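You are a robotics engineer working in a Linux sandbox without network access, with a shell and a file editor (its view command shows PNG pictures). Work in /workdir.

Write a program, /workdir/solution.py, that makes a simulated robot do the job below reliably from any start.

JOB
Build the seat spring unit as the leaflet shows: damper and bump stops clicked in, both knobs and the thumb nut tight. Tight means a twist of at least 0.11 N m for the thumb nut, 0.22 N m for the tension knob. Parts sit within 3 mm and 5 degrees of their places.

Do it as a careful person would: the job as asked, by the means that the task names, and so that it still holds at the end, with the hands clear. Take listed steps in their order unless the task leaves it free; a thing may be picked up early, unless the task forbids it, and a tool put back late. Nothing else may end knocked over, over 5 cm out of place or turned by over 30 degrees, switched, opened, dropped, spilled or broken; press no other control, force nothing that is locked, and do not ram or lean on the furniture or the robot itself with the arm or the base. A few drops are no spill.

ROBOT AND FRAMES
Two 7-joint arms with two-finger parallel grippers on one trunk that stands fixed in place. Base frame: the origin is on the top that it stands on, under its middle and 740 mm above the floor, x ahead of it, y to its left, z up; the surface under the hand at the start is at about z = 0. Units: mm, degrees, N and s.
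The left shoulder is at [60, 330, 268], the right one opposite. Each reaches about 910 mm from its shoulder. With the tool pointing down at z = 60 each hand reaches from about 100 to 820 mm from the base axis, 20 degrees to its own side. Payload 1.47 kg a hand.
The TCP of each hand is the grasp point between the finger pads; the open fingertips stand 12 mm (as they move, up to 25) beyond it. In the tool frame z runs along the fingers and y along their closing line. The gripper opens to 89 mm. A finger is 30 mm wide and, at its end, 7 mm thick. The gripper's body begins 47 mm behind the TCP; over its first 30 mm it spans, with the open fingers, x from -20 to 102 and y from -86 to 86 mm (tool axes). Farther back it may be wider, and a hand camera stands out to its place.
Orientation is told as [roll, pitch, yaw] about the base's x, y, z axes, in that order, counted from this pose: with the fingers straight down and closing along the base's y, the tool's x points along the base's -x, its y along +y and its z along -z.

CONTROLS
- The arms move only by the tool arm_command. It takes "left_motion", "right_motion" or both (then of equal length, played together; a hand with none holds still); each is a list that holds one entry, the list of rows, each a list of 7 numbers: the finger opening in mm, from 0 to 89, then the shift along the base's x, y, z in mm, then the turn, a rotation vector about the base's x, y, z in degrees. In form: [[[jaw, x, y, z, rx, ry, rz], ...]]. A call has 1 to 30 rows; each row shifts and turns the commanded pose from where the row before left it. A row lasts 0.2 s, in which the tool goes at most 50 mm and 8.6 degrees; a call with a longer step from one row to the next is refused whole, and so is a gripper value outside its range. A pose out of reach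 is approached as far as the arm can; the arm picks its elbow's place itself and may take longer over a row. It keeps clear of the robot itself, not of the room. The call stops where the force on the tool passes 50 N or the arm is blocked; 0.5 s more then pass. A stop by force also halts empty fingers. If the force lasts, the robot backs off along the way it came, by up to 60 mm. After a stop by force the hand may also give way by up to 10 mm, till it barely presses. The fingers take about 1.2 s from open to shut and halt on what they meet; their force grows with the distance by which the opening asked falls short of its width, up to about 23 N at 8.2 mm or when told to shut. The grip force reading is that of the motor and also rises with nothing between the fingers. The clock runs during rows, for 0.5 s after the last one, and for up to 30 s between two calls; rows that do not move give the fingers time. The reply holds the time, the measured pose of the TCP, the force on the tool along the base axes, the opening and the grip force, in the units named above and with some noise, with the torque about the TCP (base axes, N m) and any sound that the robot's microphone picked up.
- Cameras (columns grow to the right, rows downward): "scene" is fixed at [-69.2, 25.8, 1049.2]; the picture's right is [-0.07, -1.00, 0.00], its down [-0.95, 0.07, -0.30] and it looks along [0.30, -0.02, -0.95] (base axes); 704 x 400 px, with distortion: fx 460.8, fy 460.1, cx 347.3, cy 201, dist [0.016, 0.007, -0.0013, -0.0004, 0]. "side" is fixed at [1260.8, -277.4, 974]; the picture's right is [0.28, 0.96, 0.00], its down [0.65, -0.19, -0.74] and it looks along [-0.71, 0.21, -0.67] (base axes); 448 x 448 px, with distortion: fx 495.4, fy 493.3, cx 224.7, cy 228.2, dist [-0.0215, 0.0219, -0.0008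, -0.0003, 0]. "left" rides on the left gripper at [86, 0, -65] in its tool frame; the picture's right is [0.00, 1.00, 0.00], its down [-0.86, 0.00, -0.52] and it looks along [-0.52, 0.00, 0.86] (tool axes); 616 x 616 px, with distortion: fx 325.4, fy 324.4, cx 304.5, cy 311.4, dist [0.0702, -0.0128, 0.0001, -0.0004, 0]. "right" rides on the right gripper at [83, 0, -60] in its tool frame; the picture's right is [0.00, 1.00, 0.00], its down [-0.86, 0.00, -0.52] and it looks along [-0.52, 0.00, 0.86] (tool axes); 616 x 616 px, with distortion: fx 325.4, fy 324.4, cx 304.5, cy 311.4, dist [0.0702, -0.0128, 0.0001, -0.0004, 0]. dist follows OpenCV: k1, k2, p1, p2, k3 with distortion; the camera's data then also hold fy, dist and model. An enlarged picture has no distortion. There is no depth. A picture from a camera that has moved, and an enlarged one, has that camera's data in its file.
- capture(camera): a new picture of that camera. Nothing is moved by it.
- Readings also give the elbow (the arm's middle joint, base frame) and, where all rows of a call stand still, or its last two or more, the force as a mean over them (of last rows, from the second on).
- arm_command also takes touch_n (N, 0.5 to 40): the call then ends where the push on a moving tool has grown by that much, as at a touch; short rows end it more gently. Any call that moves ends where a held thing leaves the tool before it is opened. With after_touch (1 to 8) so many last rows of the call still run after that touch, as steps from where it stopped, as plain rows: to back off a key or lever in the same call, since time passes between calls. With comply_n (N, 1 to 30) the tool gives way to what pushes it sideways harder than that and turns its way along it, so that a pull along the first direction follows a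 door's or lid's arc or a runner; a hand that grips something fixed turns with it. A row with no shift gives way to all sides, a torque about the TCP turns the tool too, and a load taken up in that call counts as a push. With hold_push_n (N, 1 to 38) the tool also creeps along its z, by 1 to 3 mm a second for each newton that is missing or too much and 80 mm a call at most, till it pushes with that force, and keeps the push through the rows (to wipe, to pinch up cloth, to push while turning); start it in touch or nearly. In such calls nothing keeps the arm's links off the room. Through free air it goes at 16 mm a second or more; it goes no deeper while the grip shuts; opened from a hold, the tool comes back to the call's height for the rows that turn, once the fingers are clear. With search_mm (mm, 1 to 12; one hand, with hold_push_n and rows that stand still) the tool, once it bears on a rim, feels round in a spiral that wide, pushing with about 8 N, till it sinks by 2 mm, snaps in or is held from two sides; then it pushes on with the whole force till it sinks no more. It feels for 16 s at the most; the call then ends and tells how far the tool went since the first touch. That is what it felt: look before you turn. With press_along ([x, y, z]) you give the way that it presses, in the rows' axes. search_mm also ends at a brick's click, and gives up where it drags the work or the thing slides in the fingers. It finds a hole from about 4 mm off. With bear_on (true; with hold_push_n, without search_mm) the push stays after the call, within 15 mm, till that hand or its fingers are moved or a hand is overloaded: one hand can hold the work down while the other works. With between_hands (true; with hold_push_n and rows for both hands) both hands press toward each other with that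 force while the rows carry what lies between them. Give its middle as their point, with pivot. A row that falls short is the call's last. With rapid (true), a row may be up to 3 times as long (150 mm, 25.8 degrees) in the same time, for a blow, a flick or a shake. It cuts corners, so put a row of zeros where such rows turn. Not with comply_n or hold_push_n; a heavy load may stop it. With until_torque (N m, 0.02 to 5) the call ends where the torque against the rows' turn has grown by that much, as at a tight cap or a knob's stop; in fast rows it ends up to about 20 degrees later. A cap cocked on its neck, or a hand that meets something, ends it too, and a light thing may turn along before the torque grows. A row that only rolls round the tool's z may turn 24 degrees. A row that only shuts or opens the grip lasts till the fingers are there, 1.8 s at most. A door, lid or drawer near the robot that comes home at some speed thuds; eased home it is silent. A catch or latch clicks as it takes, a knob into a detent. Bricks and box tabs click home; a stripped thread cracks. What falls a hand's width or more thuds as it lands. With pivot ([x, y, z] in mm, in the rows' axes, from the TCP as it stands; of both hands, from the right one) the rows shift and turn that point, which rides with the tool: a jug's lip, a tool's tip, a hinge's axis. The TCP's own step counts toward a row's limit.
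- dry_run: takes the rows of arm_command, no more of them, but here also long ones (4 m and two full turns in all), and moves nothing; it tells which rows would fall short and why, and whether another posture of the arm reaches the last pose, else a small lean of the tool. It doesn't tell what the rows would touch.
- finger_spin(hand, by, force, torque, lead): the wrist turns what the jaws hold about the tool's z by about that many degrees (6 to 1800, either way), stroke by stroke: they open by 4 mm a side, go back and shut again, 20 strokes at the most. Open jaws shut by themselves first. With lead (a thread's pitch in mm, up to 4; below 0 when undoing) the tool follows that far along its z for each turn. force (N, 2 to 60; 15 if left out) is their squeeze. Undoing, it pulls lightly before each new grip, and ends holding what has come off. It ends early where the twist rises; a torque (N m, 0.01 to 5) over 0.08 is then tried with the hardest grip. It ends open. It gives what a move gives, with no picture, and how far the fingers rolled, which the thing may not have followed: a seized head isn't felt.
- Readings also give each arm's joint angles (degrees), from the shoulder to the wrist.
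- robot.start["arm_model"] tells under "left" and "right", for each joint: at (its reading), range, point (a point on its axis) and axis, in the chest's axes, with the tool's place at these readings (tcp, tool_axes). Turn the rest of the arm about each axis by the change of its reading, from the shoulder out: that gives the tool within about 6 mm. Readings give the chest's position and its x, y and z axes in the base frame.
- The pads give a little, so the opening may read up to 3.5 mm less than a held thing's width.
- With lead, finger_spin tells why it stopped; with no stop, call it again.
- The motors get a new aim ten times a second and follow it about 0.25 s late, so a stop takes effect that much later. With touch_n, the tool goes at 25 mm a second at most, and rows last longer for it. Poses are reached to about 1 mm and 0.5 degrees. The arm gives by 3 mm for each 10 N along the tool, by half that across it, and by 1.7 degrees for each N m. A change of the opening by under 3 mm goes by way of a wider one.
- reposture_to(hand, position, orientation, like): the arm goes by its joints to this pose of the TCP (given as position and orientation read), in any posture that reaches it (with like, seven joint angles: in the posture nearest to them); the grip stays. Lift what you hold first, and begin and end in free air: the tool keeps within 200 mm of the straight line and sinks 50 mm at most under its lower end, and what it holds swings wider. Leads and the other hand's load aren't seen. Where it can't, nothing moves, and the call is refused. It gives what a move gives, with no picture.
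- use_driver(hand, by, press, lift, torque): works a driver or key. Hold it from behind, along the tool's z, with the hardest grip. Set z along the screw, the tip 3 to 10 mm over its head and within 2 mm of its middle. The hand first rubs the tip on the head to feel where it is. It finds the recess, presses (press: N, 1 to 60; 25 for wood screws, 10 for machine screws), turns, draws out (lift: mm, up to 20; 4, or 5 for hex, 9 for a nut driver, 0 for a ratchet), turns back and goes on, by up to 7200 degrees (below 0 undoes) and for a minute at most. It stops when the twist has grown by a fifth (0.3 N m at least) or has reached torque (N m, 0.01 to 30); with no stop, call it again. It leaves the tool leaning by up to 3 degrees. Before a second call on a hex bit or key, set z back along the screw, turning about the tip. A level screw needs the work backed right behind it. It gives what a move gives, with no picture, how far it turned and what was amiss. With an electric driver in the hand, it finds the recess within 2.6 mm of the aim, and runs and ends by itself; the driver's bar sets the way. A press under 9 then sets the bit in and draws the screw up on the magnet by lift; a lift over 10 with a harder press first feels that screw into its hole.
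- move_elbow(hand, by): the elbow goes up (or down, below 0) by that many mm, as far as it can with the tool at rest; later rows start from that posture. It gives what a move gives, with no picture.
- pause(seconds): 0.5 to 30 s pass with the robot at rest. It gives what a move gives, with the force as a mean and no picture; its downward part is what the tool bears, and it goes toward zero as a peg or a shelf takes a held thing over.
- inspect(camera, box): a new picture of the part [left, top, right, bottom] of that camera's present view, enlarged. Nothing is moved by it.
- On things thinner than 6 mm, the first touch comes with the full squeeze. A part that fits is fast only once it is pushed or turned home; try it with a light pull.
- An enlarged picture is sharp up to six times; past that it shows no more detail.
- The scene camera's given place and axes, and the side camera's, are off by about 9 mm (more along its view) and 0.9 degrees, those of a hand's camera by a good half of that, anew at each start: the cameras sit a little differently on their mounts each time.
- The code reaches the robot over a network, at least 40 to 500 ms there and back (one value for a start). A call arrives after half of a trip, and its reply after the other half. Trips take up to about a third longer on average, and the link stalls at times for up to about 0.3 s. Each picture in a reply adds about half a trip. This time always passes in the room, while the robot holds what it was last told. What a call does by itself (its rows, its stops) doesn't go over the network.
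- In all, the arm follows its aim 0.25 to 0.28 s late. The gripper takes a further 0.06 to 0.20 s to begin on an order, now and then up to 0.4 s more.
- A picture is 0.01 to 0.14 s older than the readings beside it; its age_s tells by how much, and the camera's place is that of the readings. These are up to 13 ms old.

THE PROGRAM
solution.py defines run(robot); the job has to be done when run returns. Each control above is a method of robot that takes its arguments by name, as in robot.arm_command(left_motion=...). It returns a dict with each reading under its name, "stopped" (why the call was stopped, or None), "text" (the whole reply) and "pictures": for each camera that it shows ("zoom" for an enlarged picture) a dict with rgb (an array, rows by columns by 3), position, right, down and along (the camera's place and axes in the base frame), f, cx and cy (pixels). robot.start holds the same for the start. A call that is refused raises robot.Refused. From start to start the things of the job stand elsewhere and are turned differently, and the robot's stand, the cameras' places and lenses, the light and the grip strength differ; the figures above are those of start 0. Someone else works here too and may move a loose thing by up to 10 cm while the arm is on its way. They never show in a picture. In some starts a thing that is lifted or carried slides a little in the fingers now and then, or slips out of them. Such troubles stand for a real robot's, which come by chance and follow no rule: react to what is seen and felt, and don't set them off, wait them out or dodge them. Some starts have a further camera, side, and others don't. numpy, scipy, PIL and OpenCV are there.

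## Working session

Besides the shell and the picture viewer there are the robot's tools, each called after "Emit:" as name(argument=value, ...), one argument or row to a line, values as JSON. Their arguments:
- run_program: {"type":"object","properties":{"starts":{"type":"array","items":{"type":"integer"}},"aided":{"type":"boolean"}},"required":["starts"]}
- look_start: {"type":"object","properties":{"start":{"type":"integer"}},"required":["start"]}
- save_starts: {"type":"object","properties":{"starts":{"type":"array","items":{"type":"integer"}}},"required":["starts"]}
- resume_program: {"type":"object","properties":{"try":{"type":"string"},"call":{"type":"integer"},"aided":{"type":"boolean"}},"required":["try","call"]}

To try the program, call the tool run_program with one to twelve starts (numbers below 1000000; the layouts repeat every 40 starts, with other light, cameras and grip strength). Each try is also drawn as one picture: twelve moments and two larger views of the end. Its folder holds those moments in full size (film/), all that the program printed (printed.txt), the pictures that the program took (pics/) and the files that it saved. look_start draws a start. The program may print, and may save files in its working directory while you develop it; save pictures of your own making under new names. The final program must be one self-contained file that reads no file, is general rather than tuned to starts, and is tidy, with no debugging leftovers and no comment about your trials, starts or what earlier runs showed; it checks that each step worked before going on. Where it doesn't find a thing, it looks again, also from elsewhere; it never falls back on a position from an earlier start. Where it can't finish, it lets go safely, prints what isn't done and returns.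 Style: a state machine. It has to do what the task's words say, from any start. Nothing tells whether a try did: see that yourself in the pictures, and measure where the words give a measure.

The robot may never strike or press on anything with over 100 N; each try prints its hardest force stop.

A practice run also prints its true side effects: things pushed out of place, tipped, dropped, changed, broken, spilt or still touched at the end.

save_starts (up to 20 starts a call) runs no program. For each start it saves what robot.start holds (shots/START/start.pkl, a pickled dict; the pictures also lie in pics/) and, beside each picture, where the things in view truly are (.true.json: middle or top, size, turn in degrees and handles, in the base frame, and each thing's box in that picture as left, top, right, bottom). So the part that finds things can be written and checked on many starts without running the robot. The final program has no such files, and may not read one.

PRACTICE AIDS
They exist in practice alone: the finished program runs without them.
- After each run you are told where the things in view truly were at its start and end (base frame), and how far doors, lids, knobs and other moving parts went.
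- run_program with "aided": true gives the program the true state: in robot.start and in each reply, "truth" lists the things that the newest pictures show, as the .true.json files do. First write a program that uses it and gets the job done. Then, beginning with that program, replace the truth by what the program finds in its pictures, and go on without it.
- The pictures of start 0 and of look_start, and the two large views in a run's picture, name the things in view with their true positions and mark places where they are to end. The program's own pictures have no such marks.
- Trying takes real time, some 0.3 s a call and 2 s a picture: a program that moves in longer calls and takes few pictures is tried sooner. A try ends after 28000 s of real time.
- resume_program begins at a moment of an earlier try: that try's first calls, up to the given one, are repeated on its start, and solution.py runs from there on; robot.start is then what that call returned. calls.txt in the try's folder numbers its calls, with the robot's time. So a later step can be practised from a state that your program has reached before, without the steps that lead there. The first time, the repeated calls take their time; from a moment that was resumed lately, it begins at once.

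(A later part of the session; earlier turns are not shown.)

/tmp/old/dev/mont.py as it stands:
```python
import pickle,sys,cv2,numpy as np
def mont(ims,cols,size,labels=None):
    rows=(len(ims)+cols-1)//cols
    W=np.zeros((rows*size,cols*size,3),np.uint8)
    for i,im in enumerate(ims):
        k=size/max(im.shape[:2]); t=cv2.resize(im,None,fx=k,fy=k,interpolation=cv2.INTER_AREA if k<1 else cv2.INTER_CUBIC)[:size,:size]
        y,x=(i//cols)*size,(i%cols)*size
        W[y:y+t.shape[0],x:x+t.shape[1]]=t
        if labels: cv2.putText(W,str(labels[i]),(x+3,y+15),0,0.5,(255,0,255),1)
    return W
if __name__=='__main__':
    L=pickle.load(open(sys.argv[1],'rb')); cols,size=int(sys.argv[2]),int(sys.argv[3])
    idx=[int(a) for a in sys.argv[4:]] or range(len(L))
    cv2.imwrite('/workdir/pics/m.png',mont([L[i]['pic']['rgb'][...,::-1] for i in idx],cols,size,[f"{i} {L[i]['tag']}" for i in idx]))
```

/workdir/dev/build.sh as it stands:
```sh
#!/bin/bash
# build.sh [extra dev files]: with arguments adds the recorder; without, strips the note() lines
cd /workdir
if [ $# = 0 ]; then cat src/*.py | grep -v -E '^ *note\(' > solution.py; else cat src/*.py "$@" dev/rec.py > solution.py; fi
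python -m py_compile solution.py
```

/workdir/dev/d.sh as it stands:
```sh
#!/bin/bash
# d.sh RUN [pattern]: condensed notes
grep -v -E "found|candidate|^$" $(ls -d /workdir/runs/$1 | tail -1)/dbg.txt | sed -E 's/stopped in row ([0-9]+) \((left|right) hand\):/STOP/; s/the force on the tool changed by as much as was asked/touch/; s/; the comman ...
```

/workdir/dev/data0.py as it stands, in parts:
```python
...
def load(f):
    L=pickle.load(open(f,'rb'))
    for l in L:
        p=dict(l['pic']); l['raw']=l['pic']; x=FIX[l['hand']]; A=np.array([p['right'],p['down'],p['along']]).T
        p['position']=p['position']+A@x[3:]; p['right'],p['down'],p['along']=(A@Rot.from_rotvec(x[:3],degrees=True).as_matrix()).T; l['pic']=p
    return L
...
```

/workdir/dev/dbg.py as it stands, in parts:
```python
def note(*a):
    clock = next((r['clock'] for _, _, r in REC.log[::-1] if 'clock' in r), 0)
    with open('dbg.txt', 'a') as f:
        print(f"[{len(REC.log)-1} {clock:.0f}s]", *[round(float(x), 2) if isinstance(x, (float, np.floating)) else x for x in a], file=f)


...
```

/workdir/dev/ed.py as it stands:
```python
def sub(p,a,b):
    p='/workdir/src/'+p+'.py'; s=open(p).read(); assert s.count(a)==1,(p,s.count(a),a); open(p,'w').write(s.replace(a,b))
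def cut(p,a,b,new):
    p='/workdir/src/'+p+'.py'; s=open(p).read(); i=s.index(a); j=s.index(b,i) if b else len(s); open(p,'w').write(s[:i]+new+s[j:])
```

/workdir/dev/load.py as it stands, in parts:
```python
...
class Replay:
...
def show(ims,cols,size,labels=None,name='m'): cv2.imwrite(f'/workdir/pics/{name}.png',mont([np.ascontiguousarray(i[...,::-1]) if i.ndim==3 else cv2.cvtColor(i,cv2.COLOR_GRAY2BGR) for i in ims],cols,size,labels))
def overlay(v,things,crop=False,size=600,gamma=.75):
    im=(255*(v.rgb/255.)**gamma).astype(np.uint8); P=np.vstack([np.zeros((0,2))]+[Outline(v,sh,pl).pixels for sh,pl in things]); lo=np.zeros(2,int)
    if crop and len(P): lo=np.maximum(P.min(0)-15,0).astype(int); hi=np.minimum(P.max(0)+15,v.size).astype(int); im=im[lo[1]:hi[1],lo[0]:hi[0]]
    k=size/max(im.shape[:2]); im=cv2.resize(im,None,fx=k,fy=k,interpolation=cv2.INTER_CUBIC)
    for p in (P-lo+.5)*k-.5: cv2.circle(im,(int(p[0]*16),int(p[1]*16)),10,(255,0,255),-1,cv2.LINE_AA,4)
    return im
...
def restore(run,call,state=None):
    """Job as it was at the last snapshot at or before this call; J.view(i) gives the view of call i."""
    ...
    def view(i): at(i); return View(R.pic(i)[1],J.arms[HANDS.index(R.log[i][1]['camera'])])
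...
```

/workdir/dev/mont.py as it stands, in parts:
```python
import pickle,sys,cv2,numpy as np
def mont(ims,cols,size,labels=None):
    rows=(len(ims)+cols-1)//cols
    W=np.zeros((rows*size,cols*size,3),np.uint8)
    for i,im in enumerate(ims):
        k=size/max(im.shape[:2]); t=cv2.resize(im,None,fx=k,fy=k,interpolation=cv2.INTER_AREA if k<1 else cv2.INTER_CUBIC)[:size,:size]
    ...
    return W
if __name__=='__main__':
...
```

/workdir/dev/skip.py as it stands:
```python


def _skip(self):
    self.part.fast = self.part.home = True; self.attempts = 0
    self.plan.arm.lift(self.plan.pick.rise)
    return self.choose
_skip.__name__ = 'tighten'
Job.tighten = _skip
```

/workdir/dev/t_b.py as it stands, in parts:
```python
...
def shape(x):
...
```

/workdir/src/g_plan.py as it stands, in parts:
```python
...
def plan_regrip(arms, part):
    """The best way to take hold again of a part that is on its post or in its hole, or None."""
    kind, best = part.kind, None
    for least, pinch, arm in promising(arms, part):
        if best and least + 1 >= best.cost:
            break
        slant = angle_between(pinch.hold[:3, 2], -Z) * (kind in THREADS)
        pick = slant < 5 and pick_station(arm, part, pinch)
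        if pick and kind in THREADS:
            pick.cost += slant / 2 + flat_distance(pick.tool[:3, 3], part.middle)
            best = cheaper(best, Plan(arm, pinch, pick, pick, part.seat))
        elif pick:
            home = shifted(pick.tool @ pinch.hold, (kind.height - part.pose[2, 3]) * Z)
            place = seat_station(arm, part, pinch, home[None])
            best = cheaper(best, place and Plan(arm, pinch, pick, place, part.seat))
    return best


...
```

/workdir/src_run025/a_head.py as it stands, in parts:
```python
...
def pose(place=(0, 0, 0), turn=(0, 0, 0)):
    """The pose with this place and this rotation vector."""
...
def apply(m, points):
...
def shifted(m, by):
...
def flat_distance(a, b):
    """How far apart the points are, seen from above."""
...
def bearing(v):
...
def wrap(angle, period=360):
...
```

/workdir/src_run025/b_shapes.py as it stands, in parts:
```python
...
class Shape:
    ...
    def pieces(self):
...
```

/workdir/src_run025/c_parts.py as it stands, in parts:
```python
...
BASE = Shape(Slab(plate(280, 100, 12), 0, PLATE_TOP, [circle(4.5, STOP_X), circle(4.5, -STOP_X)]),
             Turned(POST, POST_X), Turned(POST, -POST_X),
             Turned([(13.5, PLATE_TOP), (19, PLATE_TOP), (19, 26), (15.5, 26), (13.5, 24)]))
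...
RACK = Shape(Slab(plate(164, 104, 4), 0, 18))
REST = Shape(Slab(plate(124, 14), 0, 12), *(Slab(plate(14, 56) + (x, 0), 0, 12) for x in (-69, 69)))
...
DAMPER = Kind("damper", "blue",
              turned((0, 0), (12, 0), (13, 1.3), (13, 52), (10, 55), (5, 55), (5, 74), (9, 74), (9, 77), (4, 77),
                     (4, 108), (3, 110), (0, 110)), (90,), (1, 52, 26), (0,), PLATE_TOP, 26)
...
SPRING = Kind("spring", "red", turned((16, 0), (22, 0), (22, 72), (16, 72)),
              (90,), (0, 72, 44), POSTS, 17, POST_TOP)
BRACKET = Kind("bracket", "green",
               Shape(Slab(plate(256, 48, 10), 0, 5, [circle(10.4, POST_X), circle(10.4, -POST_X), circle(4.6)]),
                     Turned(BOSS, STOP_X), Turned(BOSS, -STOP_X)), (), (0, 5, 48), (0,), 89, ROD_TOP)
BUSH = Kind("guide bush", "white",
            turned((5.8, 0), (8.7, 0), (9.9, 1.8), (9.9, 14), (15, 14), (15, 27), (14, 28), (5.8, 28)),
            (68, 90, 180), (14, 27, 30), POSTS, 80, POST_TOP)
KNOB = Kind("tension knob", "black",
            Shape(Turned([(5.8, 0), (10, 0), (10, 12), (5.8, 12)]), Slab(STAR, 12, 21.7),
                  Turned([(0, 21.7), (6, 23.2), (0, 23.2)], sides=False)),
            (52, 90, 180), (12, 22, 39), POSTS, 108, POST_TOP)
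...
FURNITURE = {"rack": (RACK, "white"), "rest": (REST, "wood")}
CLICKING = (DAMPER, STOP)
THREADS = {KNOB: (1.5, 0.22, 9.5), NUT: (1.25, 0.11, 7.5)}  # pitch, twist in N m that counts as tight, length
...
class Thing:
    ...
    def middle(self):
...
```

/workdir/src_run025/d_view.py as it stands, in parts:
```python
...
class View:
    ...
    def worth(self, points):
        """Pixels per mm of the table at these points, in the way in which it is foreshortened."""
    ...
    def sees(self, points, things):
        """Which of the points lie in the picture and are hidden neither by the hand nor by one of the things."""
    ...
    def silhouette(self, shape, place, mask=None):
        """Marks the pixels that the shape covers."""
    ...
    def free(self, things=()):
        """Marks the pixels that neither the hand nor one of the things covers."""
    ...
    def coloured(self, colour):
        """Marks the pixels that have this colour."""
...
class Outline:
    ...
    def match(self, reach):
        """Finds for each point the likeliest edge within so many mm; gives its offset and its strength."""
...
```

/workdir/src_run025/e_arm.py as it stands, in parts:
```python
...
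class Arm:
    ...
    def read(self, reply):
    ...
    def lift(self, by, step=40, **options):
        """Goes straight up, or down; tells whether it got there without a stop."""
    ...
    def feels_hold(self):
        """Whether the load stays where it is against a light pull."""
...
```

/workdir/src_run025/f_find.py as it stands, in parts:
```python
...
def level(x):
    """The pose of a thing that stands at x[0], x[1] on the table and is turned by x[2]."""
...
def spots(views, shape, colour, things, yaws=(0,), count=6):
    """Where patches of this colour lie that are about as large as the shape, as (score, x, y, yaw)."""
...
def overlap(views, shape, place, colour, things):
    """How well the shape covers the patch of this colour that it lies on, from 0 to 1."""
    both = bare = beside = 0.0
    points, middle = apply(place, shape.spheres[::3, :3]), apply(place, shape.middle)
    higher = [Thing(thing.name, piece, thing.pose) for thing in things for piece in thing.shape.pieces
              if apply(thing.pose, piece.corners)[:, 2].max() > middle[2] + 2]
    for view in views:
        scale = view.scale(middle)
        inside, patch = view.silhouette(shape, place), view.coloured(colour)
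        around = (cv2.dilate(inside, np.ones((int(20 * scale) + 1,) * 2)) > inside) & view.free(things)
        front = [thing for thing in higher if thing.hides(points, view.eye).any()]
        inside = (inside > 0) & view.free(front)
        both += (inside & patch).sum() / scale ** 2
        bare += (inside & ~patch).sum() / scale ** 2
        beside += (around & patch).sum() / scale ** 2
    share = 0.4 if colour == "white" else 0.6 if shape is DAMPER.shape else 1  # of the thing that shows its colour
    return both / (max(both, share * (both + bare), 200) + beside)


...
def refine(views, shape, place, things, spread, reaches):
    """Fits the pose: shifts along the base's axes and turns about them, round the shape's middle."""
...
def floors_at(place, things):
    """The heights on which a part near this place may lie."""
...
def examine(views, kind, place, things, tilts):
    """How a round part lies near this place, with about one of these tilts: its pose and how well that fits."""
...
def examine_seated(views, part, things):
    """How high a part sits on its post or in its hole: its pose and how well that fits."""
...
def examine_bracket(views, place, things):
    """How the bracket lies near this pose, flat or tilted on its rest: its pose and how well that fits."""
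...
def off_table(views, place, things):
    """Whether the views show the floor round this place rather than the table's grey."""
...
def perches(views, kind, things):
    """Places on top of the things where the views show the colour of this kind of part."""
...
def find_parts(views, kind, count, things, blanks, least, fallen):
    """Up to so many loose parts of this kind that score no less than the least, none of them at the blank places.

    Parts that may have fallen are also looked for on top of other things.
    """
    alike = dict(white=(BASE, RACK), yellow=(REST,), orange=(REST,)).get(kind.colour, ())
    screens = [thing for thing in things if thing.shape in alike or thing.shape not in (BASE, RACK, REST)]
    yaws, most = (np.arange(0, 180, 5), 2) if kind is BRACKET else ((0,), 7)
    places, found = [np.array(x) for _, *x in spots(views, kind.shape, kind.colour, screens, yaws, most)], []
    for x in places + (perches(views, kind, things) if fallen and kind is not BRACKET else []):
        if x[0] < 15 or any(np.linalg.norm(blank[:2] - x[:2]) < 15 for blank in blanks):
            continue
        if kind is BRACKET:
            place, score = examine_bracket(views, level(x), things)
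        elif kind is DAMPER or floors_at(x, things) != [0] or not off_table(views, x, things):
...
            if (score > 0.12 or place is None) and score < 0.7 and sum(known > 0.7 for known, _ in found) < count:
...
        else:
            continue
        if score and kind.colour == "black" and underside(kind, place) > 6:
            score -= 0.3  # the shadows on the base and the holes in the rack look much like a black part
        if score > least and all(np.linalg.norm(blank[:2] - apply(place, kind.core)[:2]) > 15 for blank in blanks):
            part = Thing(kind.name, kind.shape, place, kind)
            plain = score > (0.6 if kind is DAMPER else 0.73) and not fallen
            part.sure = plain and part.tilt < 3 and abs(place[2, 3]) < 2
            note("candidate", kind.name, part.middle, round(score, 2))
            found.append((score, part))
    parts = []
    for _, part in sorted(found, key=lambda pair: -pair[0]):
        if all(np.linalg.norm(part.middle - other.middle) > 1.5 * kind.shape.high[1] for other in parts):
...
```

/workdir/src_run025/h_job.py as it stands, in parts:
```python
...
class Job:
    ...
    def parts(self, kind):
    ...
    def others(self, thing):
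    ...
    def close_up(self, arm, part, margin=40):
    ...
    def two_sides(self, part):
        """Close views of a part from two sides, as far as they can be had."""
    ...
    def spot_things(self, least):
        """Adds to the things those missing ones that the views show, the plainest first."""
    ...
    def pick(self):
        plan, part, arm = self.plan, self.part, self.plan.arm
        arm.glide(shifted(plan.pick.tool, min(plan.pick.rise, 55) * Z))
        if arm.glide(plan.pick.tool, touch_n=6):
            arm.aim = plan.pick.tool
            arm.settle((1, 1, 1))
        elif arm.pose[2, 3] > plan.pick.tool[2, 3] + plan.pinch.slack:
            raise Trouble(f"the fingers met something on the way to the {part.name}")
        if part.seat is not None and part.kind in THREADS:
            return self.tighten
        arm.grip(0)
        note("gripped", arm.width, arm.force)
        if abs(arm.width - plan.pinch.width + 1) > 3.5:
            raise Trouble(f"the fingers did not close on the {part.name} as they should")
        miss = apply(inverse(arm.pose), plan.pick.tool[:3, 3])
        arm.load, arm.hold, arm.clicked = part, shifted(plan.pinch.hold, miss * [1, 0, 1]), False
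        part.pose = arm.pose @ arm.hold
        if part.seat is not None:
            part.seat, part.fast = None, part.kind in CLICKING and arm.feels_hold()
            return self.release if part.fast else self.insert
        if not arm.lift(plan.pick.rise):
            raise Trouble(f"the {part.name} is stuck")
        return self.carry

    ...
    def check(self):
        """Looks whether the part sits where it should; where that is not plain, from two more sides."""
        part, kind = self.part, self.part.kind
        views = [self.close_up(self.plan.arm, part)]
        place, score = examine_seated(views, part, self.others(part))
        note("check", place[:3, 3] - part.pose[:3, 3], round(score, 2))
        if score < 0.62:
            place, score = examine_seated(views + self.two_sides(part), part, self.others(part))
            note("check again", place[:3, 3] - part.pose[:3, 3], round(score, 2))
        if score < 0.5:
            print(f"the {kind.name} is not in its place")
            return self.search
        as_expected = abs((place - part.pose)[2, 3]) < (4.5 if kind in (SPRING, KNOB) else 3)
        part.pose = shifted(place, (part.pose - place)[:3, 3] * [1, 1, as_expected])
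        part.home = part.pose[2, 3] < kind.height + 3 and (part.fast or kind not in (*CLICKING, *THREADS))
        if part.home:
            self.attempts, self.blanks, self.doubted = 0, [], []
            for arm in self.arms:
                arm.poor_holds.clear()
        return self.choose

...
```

```bash
cd /workdir && export OMP_NUM_THREADS=1 && cat > /tmp/s.py <<'E'
import glob,re,collections,pickle,numpy as np
normal=collections.defaultdict(list); lost=collections.defaultdict(list)
for d in sorted(glob.glob('/workdir/runs/02[0-6]_*')):
    try: L=open(d+'/dbg.txt').read().split('\n')
    except: continue
    kind=None
    for i,l in enumerate(L):
        m=re.match(r'\[\d+ \d+s\] plan (.*?) (left|right)',l)
        if m: kind=m[1]
        if re.match(r'\[\d+ \d+s\] check \[',l):
            s=float(l.split()[-1]); again='check again' in L[i+1]
            if again: s=float(L[i+1].split()[-1])
            (lost if 'TROUBLE' in L[i-1] else normal)[kind].append((s,d[-12:] if s<0.66 else '',again))
for k in normal: a=sorted(normal[k]); print(k,len(a),[(s,n) for s,n,g in a[:5]],'| lost',sorted(s for s,n,g in lost[k]))
# bracket yaw as fitted vs truth
for d in sorted(glob.glob('/workdir/runs/02[2-6]_*')):
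    S=pickle.load(open(d+'/snap.pkl','rb')); log=None
    for s in S:
        b=[t for t in s['things'] if t[0]=='bracket' and t[3]]
        if b:
            base=[t for t in s['things'] if t[0]=='base'][0][1]; m=np.linalg.inv(base)@b[0][1]
            print(round((np.degrees(np.arctan2(m[1,0],m[0,0]))+90)%180-90,1),end=' '); break
E
python /tmp/s.py
```

```text
damper 55 [(0.9, ''), (0.92, ''), (0.92, ''), (0.92, ''), (0.92, '')] | lost [0.0, 0.94, 0.95]
bump stop 119 [(0.67, ''), (0.68, ''), (0.68, ''), (0.68, ''), (0.68, '')] | lost [0.1, 0.11, 0.23, 0.34, 0.83]
spring cup 105 [(0.93, ''), (0.93, ''), (0.94, ''), (0.94, ''), (0.95, '')] | lost [0.0, 0.06, 0.97, 0.97]
spring 103 [(0.73, ''), (0.77, ''), (0.82, ''), (0.82, ''), (0.88, '')] | lost [0.14, 0.17, 0.96]
bracket 50 [(0.25, '/021_start93'), (0.63, '/026_start98'), (0.64, '/025_start87'), (0.68, ''), (0.69, '')] | lost []
guide bush 148 [(0.05, '/020_start39'), (0.8, ''), (0.8, ''), (0.8, ''), (0.8, '')] | lost [0.13, 0.46, 0.5, 0.51]
tension knob 171 [(0.79, ''), (0.79, ''), (0.79, ''), (0.8, ''), (0.8, '')] | lost [0.87, 0.89]
rubber buffer 43 [(0.9, ''), (0.92, ''), (0.92, ''), (0.92, ''), (0.93, '')] | lost [0.94]
thumb nut 79 [(0.74, ''), (0.82, ''), (0.82, ''), (0.91, ''), (0.91, '')] | lost [0.6]
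0.2 -0.0 -0.2 0.1 0.1 -0.1 0.2 -0.1 0.2 0.1 0.1 0.0 -0.3 0.4 0.7 -0.9 0.2 -0.4 0.2 1.2 -0.2 0.1 -0.1 2.5 -0.1 0.0 -0.2 0.2 0.9 -0.1 0.2 
```

```bash
cd /workdir && export OMP_NUM_THREADS=1 && cat > /tmp/e.py <<'E'
exec(open('dev/ed.py').read())
cut('h_job','''        views = [self.close_up(self.plan.arm, part)]''','''        if part.home:
            self.attempts''','''        views, least = [self.close_up(self.plan.arm, part)], 0.65 if kind.colour == "white" else 0.5
        place, score = examine_seated(views, part, self.others(part))
        note("check", place[:3, 3] - part.pose[:3, 3], round(score, 2))
        if score < least + 0.12:
            place, score = examine_seated(views + self.two_sides(part), part, self.others(part))
            note("check again", place[:3, 3] - part.pose[:3, 3], round(score, 2))
        if score < least:
            print(f"the {kind.name} is not in its place")
            return self.search
        as_expected = abs((place - part.pose)[2, 3]) < (4.5 if kind in (SPRING, KNOB) else 3)
        part.pose = shifted(place, (part.pose - place)[:3, 3] * [1, 1, as_expected])
        part.home = part.pose[2, 3] < kind.height + 3 and (part.fast or kind not in (*CLICKING, *THREADS))
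        if kind is BRACKET:
            askew = wrap(bearing(place[:, 0]) - bearing(self.base.pose[:, 0]), 180)
            note("askew", askew)
            part.pose, part.home = part.pose @ pose(turn=-askew * Z), part.home and abs(askew) < 1.3
        if kind is BUSH and not part.home and self.attempts % 3 == 0:
            self.parts(BRACKET)[0].home = False  # where that is askew, the bush bears on the rim of its hole
            return self.choose
''')
sub('h_job','''            part.seat, part.fast = None, part.kind in CLICKING and arm.feels_hold()
''','''            part.seat, part.fast = None, part.kind in CLICKING and arm.feels_hold()
            if part.kind is BRACKET:
                arm.lift(5, touch_n=12)  # off the springs, it turns into line with the fingers
''')
sub('g_plan','''        elif pick:
            home =''','''        elif pick:
            pick.cost += 10 * (kind is BRACKET and pinch.width < 30)
            home =''')
E
python /tmp/e.py; bash dev/d.sh 026_start86 150 | awk '/plan guide bush/{f=1} f' | grep -v -E "\] base|gripped|down|over \[" | tail -42; python - <<'E'
import pickle
for s in (86,91,111):
    log=pickle.load(open(f'/workdir/runs/026_start{s}/log.pkl','rb')); S=pickle.load(open(f'/workdir/runs/026_start{s}/snap.pkl','rb'))
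    import collections; T=collections.Counter()
    cpu=lambda i:[r['cpu'] for _,_,r in log[:i+1] if 'cpu' in r][-1]
    L=[]
    for i in range(1,len(log)):
        if 'cpu' in log[i][2]:
            d=log[i][2]['cpu']-cpu(i-1); st=[x['state'] for x in S if x['call']<=i-1]
            L.append((round(d),i,[x['state'] for x in S if x['call']==i-1] or st[-1:]))
    print(s,sorted(L,reverse=True)[:7])
E
```

```text
[425 834s] look_over tension knob [315.4 -307.5 11.6] 0 170 0.75
[425 834s] plan tension knob right 100 1.7 lean 0 drop 0 roll 0.0
[428 851s] seen [366. -151.6 0.] [0.4 0.2 0.] 0 0.83
[436 863s] held [0.2 -0.2 1.5] [-0.2 0.5 0.] 0.92 38.9
[442 870s] check [0.3 0.1 -1.2] 0.86
[442 870s] plan tension knob right 100 1.6 lean 0 drop 0 roll 0.0
[446 875s] plan tension knob left -100 2.1 lean 0 drop 0 roll 0.0
[453 892s] seen [315.1 -307.1 -0.] [-0.3 0.3 -0.] 0 0.84
[457 900s] TROUBLE pick the part slipped out of the fingers
[465 911s] missing ['tension knob'] 2
[478 951s] missing ['tension knob'] 7
[504 1028s] missing ['tension knob'] 14
[519 1082s] missing ['tension knob'] 19
[525 1119s] missing ['tension knob'] 2
[532 1158s] missing ['tension knob'] 5
[561 1245s] again [('tension knob', array([282.4, -365.8, 11.6]), 180)]
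[561 1245s] missing [] 12
[569 1290s] look_over tension knob [282.8 -365.1 11.6] 180 158 0.59
[569 1290s] plan tension knob right None 21.0 lean 150 drop 0 roll 0.0
[576 1333s] seen [283.1 -366.1 23.2] [0.3 -1. 0.] 180 0.57
[581 1340s] look_over tension knob [282.3 -365.4 11.6] 180 23 0.58
[581 1340s] plan tension knob right None 20.7 lean 150 drop 0 roll 0.0
[586 1379s] seen [283.3 -366.4 23.2] [1. -1. 0.] 180 0.62
[593 1391s] INJECTED DROP tension knob [400.6 -386.1 153.3] 0.68
[593 1391s] TROUBLE carry dropped on purpose
[600 1399s] again [('tension knob', array([314.3, -438.6, 11.6]), 180)]
[600 1399s] missing [] 2
[604 1414s] look_over tension knob [313.9 -438.1 11.6] 180 108 0.59
[604 1414s] plan tension knob right None 17.4 lean 120 drop 0 roll 0.0
[609 1450s] seen [314.4 -438.9 23.2] [0.5 -0.8 0.] 180 0.63
[617 1462s] look_over tension knob [314.6 -438.7 11.6] 180 157 0.59
[617 1462s] plan tension knob right None 17.4 lean 120 drop 0 roll 0.0
[623 1504s] seen [314.1 -438.4 23.2] [-0.6 0.4 0.] 180 0.61
[628 1513s] TROUBLE pick the part slipped out of the fingers
[633 1520s] missing ['tension knob'] 1
[640 1536s] missing ['tension knob'] 4
[664 1599s] missing ['tension knob'] 12
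[682 1665s] again [('tension knob', array([359. , 80.5, 27.2]), 52)]
[682 1665s] missing [] 18
[689 1710s] look_over failed 0.42
[689 1710s] nudge tension knob [355. 74.2 28.5] ('left', np.float64(15.3), array([-0., 34., 0.]))
[701 1768s] DEV CAP
86 [(67, 533, ['take_stock']), (66, 520, ['choose', 'search', 'take_stock']), (58, 505, ['take_stock']), (56, 562, ['choose', 'look_over']), (51, 690, ['nudge']), (45, 526, ['take_stock']), (43, 618, ['choose', 'approach'])]
91 [(141, 211, ['take_stock']), (67, 323, ['choose', 'approach']), (39, 356, ['choose', 'approach']), (35, 231, ['nudge']), (34, 159, ['take_stock']), (33, 223, ['choose', 'look_over']), (31, 150, ['take_stock'])]
111 [(87, 363, ['take_stock', 'choose', 'look_over']), (54, 368, ['choose', 'approach']), (47, 341, ['take_stock']), (43, 118, ['choose', 'approach']), (36, 283, ['take_stock']), (36, 216, ['choose', 'approach']), (32, 145, ['choose', 'approach'])]
```

```bash
cd /workdir && export OMP_NUM_THREADS=1 && cat > /tmp/t1.py <<'E'
exec(open('dev/load.py').read())
J=restore('026_start86',569,'approach'); part=J.part; O=J.others(part)
vs=[i for i in J.R.files if 562<=i<=581]+[i for i in J.R.files if 458<=i<=465]+[i for i in J.R.files if 629<=i<=633]
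print(vs); ims=[]
for i in vs:
    v=J.view(i); print(i,round(refine([v],KNOB.shape,part.pose,O,[1,1,0,0,0,3],(2,1.2,.8))[1],2),round(overlap([v],KNOB.shape,part.pose,'black',O),2),v.sees(part.middle[None],O),round(v.worth(part.middle),2))
    ims.append(overlay(v,[(KNOB.shape,part.pose)],i<=581 and i>500,380,0.5))
show(ims,4,380,[str(i) for i in vs])
print([(i,[(t['centre']) for t in r['truth'] if t['name']=='tension knob']) for i,(n,k,r) in enumerate(J.R.log) if i in (465,478,504,569,633,640,664,682)])
E
python /tmp/t1.py
```

```text
[566, 569, 576, 579, 581, 463, 465, 633]
566 0.66 0.62 [ True] 2.83
569 0.65 0.68 [ True] 4.04
576 0.55 0.56 [ True] 4.15
579 0.64 0.6 [ True] 3.47
581 0.64 0.59 [ True] 3.47
463 0.72 0.62 [ True] 0.56
465 0.79 0.59 [ True] 0.8
633 0.1 0.0 [ True] 0.89
[(465, [[283.0, -365.0, 12.0], [380.0, 150.0, 128.0]]), (478, [[283.0, -365.0, 12.0], [380.0, 150.0, 128.0]]), (504, [[283.0, -365.0, 12.0], [380.0, 150.0, 128.0]]), (569, [[283.0, -365.0, 12.0], [380.0, 150.0, 128.0]]), (633, [[315.0, -439.0, 12.0], [380.0, 150.0, 128.0]]), (640, [[315.0, -439.0, 12.0], [380.0, 150.0, 128.0]]), (664, [[315.0, -439.0, 12.0], [380.0, 150.0, 128.0]]), (682, [[315.0, -439.0, 12.0], [380.0, 150.0, 128.0]])]
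```

View /workdir/pics/m.png

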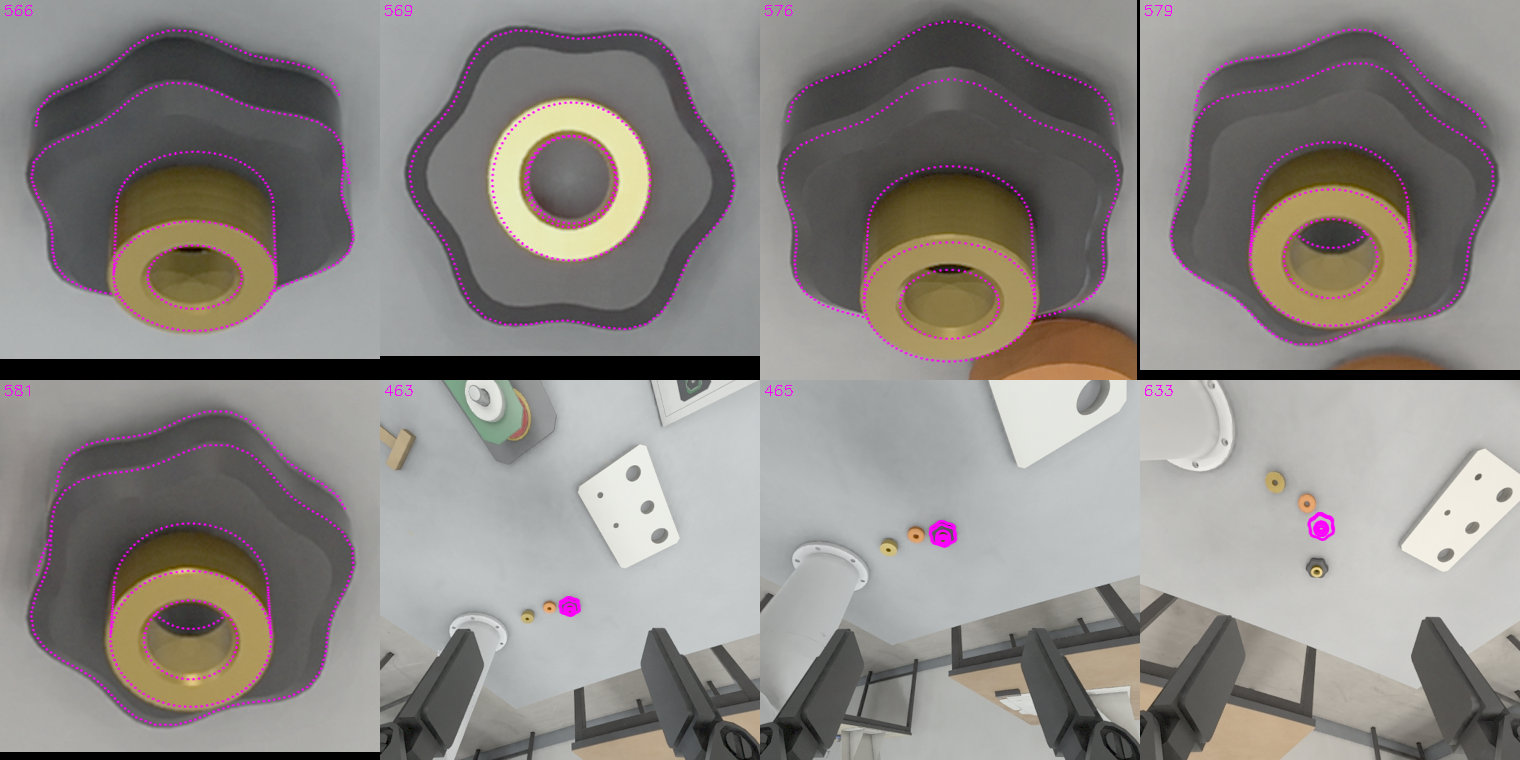

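```bash
cd /workdir && export OMP_NUM_THREADS=1 && cat > /tmp/t1.py <<'E'
exec(open('dev/load.py').read())
J=restore('026_start86',629,'take_stock')
for last,true in ((633,(315,-439)),(640,(315,-439)),(664,(315,-439))):
    V=[J.view(i) for i in J.R.files if 629<=i<=last]; T=J.things
    screens=[t for t in T if t.shape not in (BASE,RACK,REST)]
    sp=spots(V,KNOB.shape,'black',screens,(0,),14)
    print(last,[(round(float(s),2),int(x),int(y),off_table(V,np.array([x,y,0.]),T)) for s,x,y,_ in sp])
    x=np.array([*true,0.]); print(off_table(V,x,T),[round(examine(V,KNOB,x,T,t)[1],2) for t in ((0,),(0,*KNOB.tilts))])
E
python /tmp/t1.py
```

```text
633 [(0.77, 276, -656, np.True_), (0.71, 99, -656, np.True_), (0.61, 126, -758, np.True_), (0.61, 72, -710, np.True_), (0.61, 417, -656, np.True_), (0.59, 312, -431, np.False_), (0.57, 165, -656, np.True_), (0.57, 441, -707, np.True_), (0.5, 78, -680, np.True_), (0.48, 123, -788, np.True_), (0.48, 282, -686, np.True_), (0.48, 456, -734, np.True_), (0.42, 288, -716, np.True_), (0.42, 438, -677, np.True_)]
False [np.float64(0.58), np.float64(0.64)]
640 [(0.72, 183, -683, np.True_), (0.7, 423, -659, np.True_), (0.62, 90, -803, np.True_), (0.6, 66, -935, np.True_), (0.6, 372, 25, False), (0.58, 162, -929, np.True_), (0.58, 147, -836, np.True_), (0.58, 210, -887, np.True_), (0.58, 153, -800, np.True_), (0.57, 438, -686, np.True_), (0.57, 318, -437, np.False_), (0.56, 204, -788, np.True_), (0.56, -15, -302, np.False_), (0.55, 555, -830, np.True_)]
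False [np.float64(0.44), np.float64(0.66)]
664 [(0.72, 183, -683, np.True_), (0.7, 423, -659, np.True_), (0.62, 90, -803, np.True_), (0.6, 66, -935, np.True_), (0.58, 162, -929, np.True_), (0.58, 147, -836, np.True_), (0.58, 210, -887, np.True_), (0.58, 153, -800, np.True_), (0.57, 438, -686, np.True_), (0.57, 369, 25, False), (0.57, 318, -437, np.False_), (0.56, 204, -788, np.True_), (0.56, -15, -302, np.False_), (0.55, 555, -830, np.True_)]
False [np.float64(0.44), np.float64(0.66)]
```

```bash
cd /workdir && export OMP_NUM_THREADS=1 && cat > /tmp/e.py <<'E'
exec(open('dev/ed.py').read())
cut('f_find','''    yaws, most = (np.arange(0, 180, 5), 2)''','''        if score and kind.colour == "black"''','''    yaws, most = (np.arange(0, 180, 5), 2) if kind is BRACKET else ((0,), 40)
    places, found = [np.array(x) for _, *x in spots(views, kind.shape, kind.colour, screens, yaws, most)], []

    def blank(place):
        return place[0] < 15 or any(flat_distance(place, other) < 15 for other in blanks)

    def on_table(x):
        return kind in (BRACKET, DAMPER) or floors_at(x, things) != [0] or not off_table(views, x, things)

    places = [*itertools.islice((x for x in places if not blank(x) and on_table(x)), 6)]
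    places += [x for x in perches(views, kind, things) if not blank(x)] if fallen and kind is not BRACKET else []
    for x in places:
        if kind is BRACKET:
            place, score = examine_bracket(views, level(x), things)
        else:
            place, score = examine(views, kind, x, things, (0,))
            if (score > 0.12 or place is None) and score < 0.7 and sum(known > 0.7 for known, _ in found) < count:
                place, score = examine(views, kind, x, things, (0, *kind.tilts))
''')
sub('f_find','if score > least and all(np.linalg.norm(blank[:2] - apply(place, kind.core)[:2]) > 15 for blank in blanks):','if score > least and not blank(apply(place, kind.core)):')
sub('f_find','''        inside = (inside > 0) & view.free(front)
''','''        inside = (inside > 0) & view.free(front)
        if shape is KNOB.shape:  # its hub is of brass
            patch = patch | view.coloured("yellow") & (view.silhouette(shape.pieces[0], place) > 0)
''')
E
python /tmp/e.py; cat > /tmp/t1.py <<'E'
exec(open('dev/load.py').read())
for c0,lasts in ((629,(633,640,664,682)),(458,(465,478))):
  J=restore('026_start86',c0+1,'take_stock')
  for last in lasts:
    V=[J.view(i) for i in J.R.files if c0<=i<=last]; T=J.things; note=print; t=time.time()
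    print(last,[(p.middle,round(p.tilt)) for p in find_parts(V,KNOB,1,T,[],0.4,True)],round(time.time()-t))
E
python /tmp/t1.py; cat dev/t_parts.py | head -30
```

```text
candidate tension knob [ 315.7 -440.    11.6] 0.79
633 [(array([ 315.7, -440. ,   11.6]), 180)] 8
candidate tension knob [ 315.1 -439.6   11.6] 0.81
640 [(array([ 315.1, -439.6,   11.6]), 180)] 15
candidate tension knob [ 315.1 -439.6   11.6] 0.81
664 [(array([ 315.1, -439.6,   11.6]), 180)] 22
candidate tension knob [ 315.1 -439.6   11.6] 0.81
682 [(array([ 315.1, -439.6,   11.6]), 180)] 29
candidate tension knob [ 282.4 -365.3   11.6] 0.78
465 [(array([ 282.4, -365.3,   11.6]), 180)] 14
candidate tension knob [ 282.4 -365.3   11.6] 0.76
candidate tension knob [377.8 148.6 136.6] 0.4
candidate tension knob [378.2 148.5 136.6] 0.4
478 [(array([ 282.4, -365.3,   11.6]), 180)] 17
import sys; sys.path.insert(0,'dev')
from load import *
TN={'spring':'coil spring','bracket':'seat bracket','rack':'parts rack','rest':'bracket rest'}
def note(*a): pass
def world(R,upto=None):
    V=R.views(); J=Job(R); 
    first=next((v.i for v in V if v.focal[0]>340),1e9) if upto is None else upto
    V=[v for v in V if v.i<first]
    for v in V: v.arm=J.arms[HANDS.index(v.arm.name)]
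    f=R.d+'/cache.pkl'
    if not os.path.exists(f):
        base=find_base(V[:4])
        for a in J.arms: base=calibrate(a,V[:4],base)
        L=find_leaflet(V[:4],base)
        for a in J.arms: base=calibrate(a,[v for v in V if v.arm is a][:6],base)
        pickle.dump((base,L,[(a.mount,a.white) for a in J.arms]),open(f,'wb'))
    base,L,M=pickle.load(open(f,'rb'))
    for a,m in zip(J.arms,M): a.mount,a.white=m
    J.base=Thing('base',BASE,base); J.things+=[J.base,Thing('leaflet',LEAFLET,L)]; J.views=V
    return J
if __name__=='__main__':
  for n in sys.argv[1:]:
    R=Replay(n); J=world(R); T=TRUTH[R.layout]; t=time.time(); k=len(J.things); J.spot_things(.35); out=[]
    for p in J.things[k:]:
        d=min([(np.linalg.norm(p.middle[:2]-q['centre'][:2]),q['tilt']) for q in T if q['name']==TN.get(p.name,p.name)] or [(-1,0)]); tl=angle_between(p.pose[:3,2],Z)
        out.append(f"{p.name.split()[-1]} {getattr(p,'score',0):.2f} d{d[0]:.0f}"+(f' TILT{tl:.0f}/{d[1]:.0f}' if abs(tl-d[1])>8 else ''))
    print(n,len(out),' | '.join(out),f'{time.time()-t:.0f}s')
```

```bash
cd /workdir && export OMP_NUM_THREADS=1
cat > dev/t_stock.py <<'E'
exec(open('dev/load.py').read())
for run in sys.argv[1:]:
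    R=Replay(run); call=[s for s in pickle.load(open(R.d+'/snap.pkl','rb')) if s['state']=='choose'][0]['call']
    J=restore(run,call,'choose'); old=[t for t in J.things if t.kind]; J.things[:]=[t for t in J.things if not t.kind and t.name not in FURNITURE]; t0=time.time(); J.spot_things(0.4)
    new=[t for t in J.things if t.kind]
    print(run,len(old),len(new),[(t.name,t.middle) for t in new if min([np.linalg.norm(t.middle-o.middle) for o in old if o.kind is t.kind],default=99)>2],'unsure',sum(not t.sure for t in old),sum(not t.sure for t in new),round(time.time()-t0),flush=True)
E
(python dev/t_stock.py 025_start{87,90,92,96,101} 026_start{80,94,98} > /tmp/a.txt 2>&1 & python dev/t_stock.py 025_start{102,103,105,107,108} 026_start{91,113,118} > /tmp/b.txt 2>&1; wait); cat /tmp/a.txt /tmp/b.txt; awk 'length>120 && !/note\(/' src/*.py; bash dev/build.sh dev/dbg.py dev/skip.py dev/inject.py
```

```text
025_start87 14 14 [] unsure 2 2 71
025_start90 13 13 [] unsure 2 2 42
025_start92 14 14 [] unsure 1 1 47
025_start96 14 14 [] unsure 3 3 69
025_start101 14 14 [] unsure 1 1 32
026_start80 14 14 [] unsure 2 2 46
026_start94 14 14 [] unsure 4 3 58
026_start98 14 14 [] unsure 3 3 50
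025_start102 14 14 [] unsure 0 0 42
025_start103 14 14 [] unsure 2 2 59
025_start105 14 14 [] unsure 2 2 53
025_start107 14 14 [] unsure 1 1 39
025_start108 13 14 [('guide bush', array([ 588.5, -258.2,   15. ]))] unsure 0 1 45
026_start91 14 14 [] unsure 2 2 39
026_start113 14 14 [] unsure 5 5 90
026_start118 14 13 [] unsure 2 1 49
```

```bash
cd /workdir && export OMP_NUM_THREADS=1 && cat > /tmp/t1.py <<'E'
exec(open('dev/load.py').read())
run='026_start118'
R=Replay(run); call=[s for s in pickle.load(open(R.d+'/snap.pkl','rb')) if s['state']=='choose'][0]['call']
J=restore(run,call,'choose'); old=[t for t in J.things if t.kind]; J.things[:]=[t for t in J.things if not t.kind and t.name not in FURNITURE]; J.spot_things(0.4)
new=[t for t in J.things if t.kind]
miss=[o for o in old if min([np.linalg.norm(t.middle-o.middle) for t in new if o.kind is t.kind],default=99)>2]
for o in miss:
    print(o.name,o.middle,o.tilt); T=J.things; V=J.views
    print([(round(float(s),2),int(x),int(y),bool(off_table(V,np.array([x,y,0.]),T))) for s,x,y,_ in spots(V,o.shape,o.kind.colour,[t for t in T if t.shape in (BASE,RACK) or t.shape not in (REST,)],(0,),14)])
    print(examine(V,o.kind,o.middle*[1,1,0],T,(0,))[1], off_table(V,o.middle*[1,1,0],T))
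E
python /tmp/t1.py; grep -E "missing|candidate guide" runs/026_start118/dbg.txt | head; grep -E "missing|again" runs/025_start108/dbg.txt | cut -c1-150 | head
```

```text
thumb nut [463.2 -92.1   8.5] 1.9090959104164224e-06
[(0.11, 462, -92, False)]
0.2506675029590859 False
[61 116s] candidate guide bush [451.6  11.   14. ] 0.86
[61 116s] candidate guide bush [ 610.  -368.9   14. ] 0.82
[61 116s] candidate guide bush [463.2 -93.   14. ] 0.71
[61 116s] missing ['thumb nut'] 19
[74 163s] missing [] 23
[140 315s] missing [] 1
[55 119s] missing ['guide bush'] 18
[66 168s] missing ['guide bush'] 21
[131 290s] searched [-0.3 -0.  -0.2] [-1.8  0.2 -0.2] stopped in row 2 (left hand): it sank and bears again, or is held from two sides; the commanded 
[259 551s] again [('guide bush', array([ 411.2, -128.5,   14. ]), 0), ('guide bush', array([357. , 249.2, 107.9]), 68)]
[259 551s] missing [] 1
[284 647s] missing ['guide bush'] 3
[293 681s] again [('guide bush', array([ 587.3, -254.7,   14. ]), 0)]
[293 681s] missing [] 7
```

```bash
cd /workdir && ls && ls runs | tail -15 && wc -l src/*.py
```

```text
__pycache__
dev
extra.pkl
pics
runs
shots
solution.py
src
src_run013
src_run016
src_run017
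src_run020
src_run021
src_run022
src_run025
start0
truth_all.pkl
025_start87
025_start90
025_start92
025_start96
026_start111
026_start113
026_start116
026_start118
026_start80
026_start81
026_start86
026_start91
026_start94
026_start95
026_start98
   104 src/a_head.py
   163 src/b_shapes.py
   118 src/c_parts.py
   226 src/d_view.py
   406 src/e_arm.py
   481 src/f_find.py
   398 src/g_plan.py
   542 src/h_job.py
  2438 total
```

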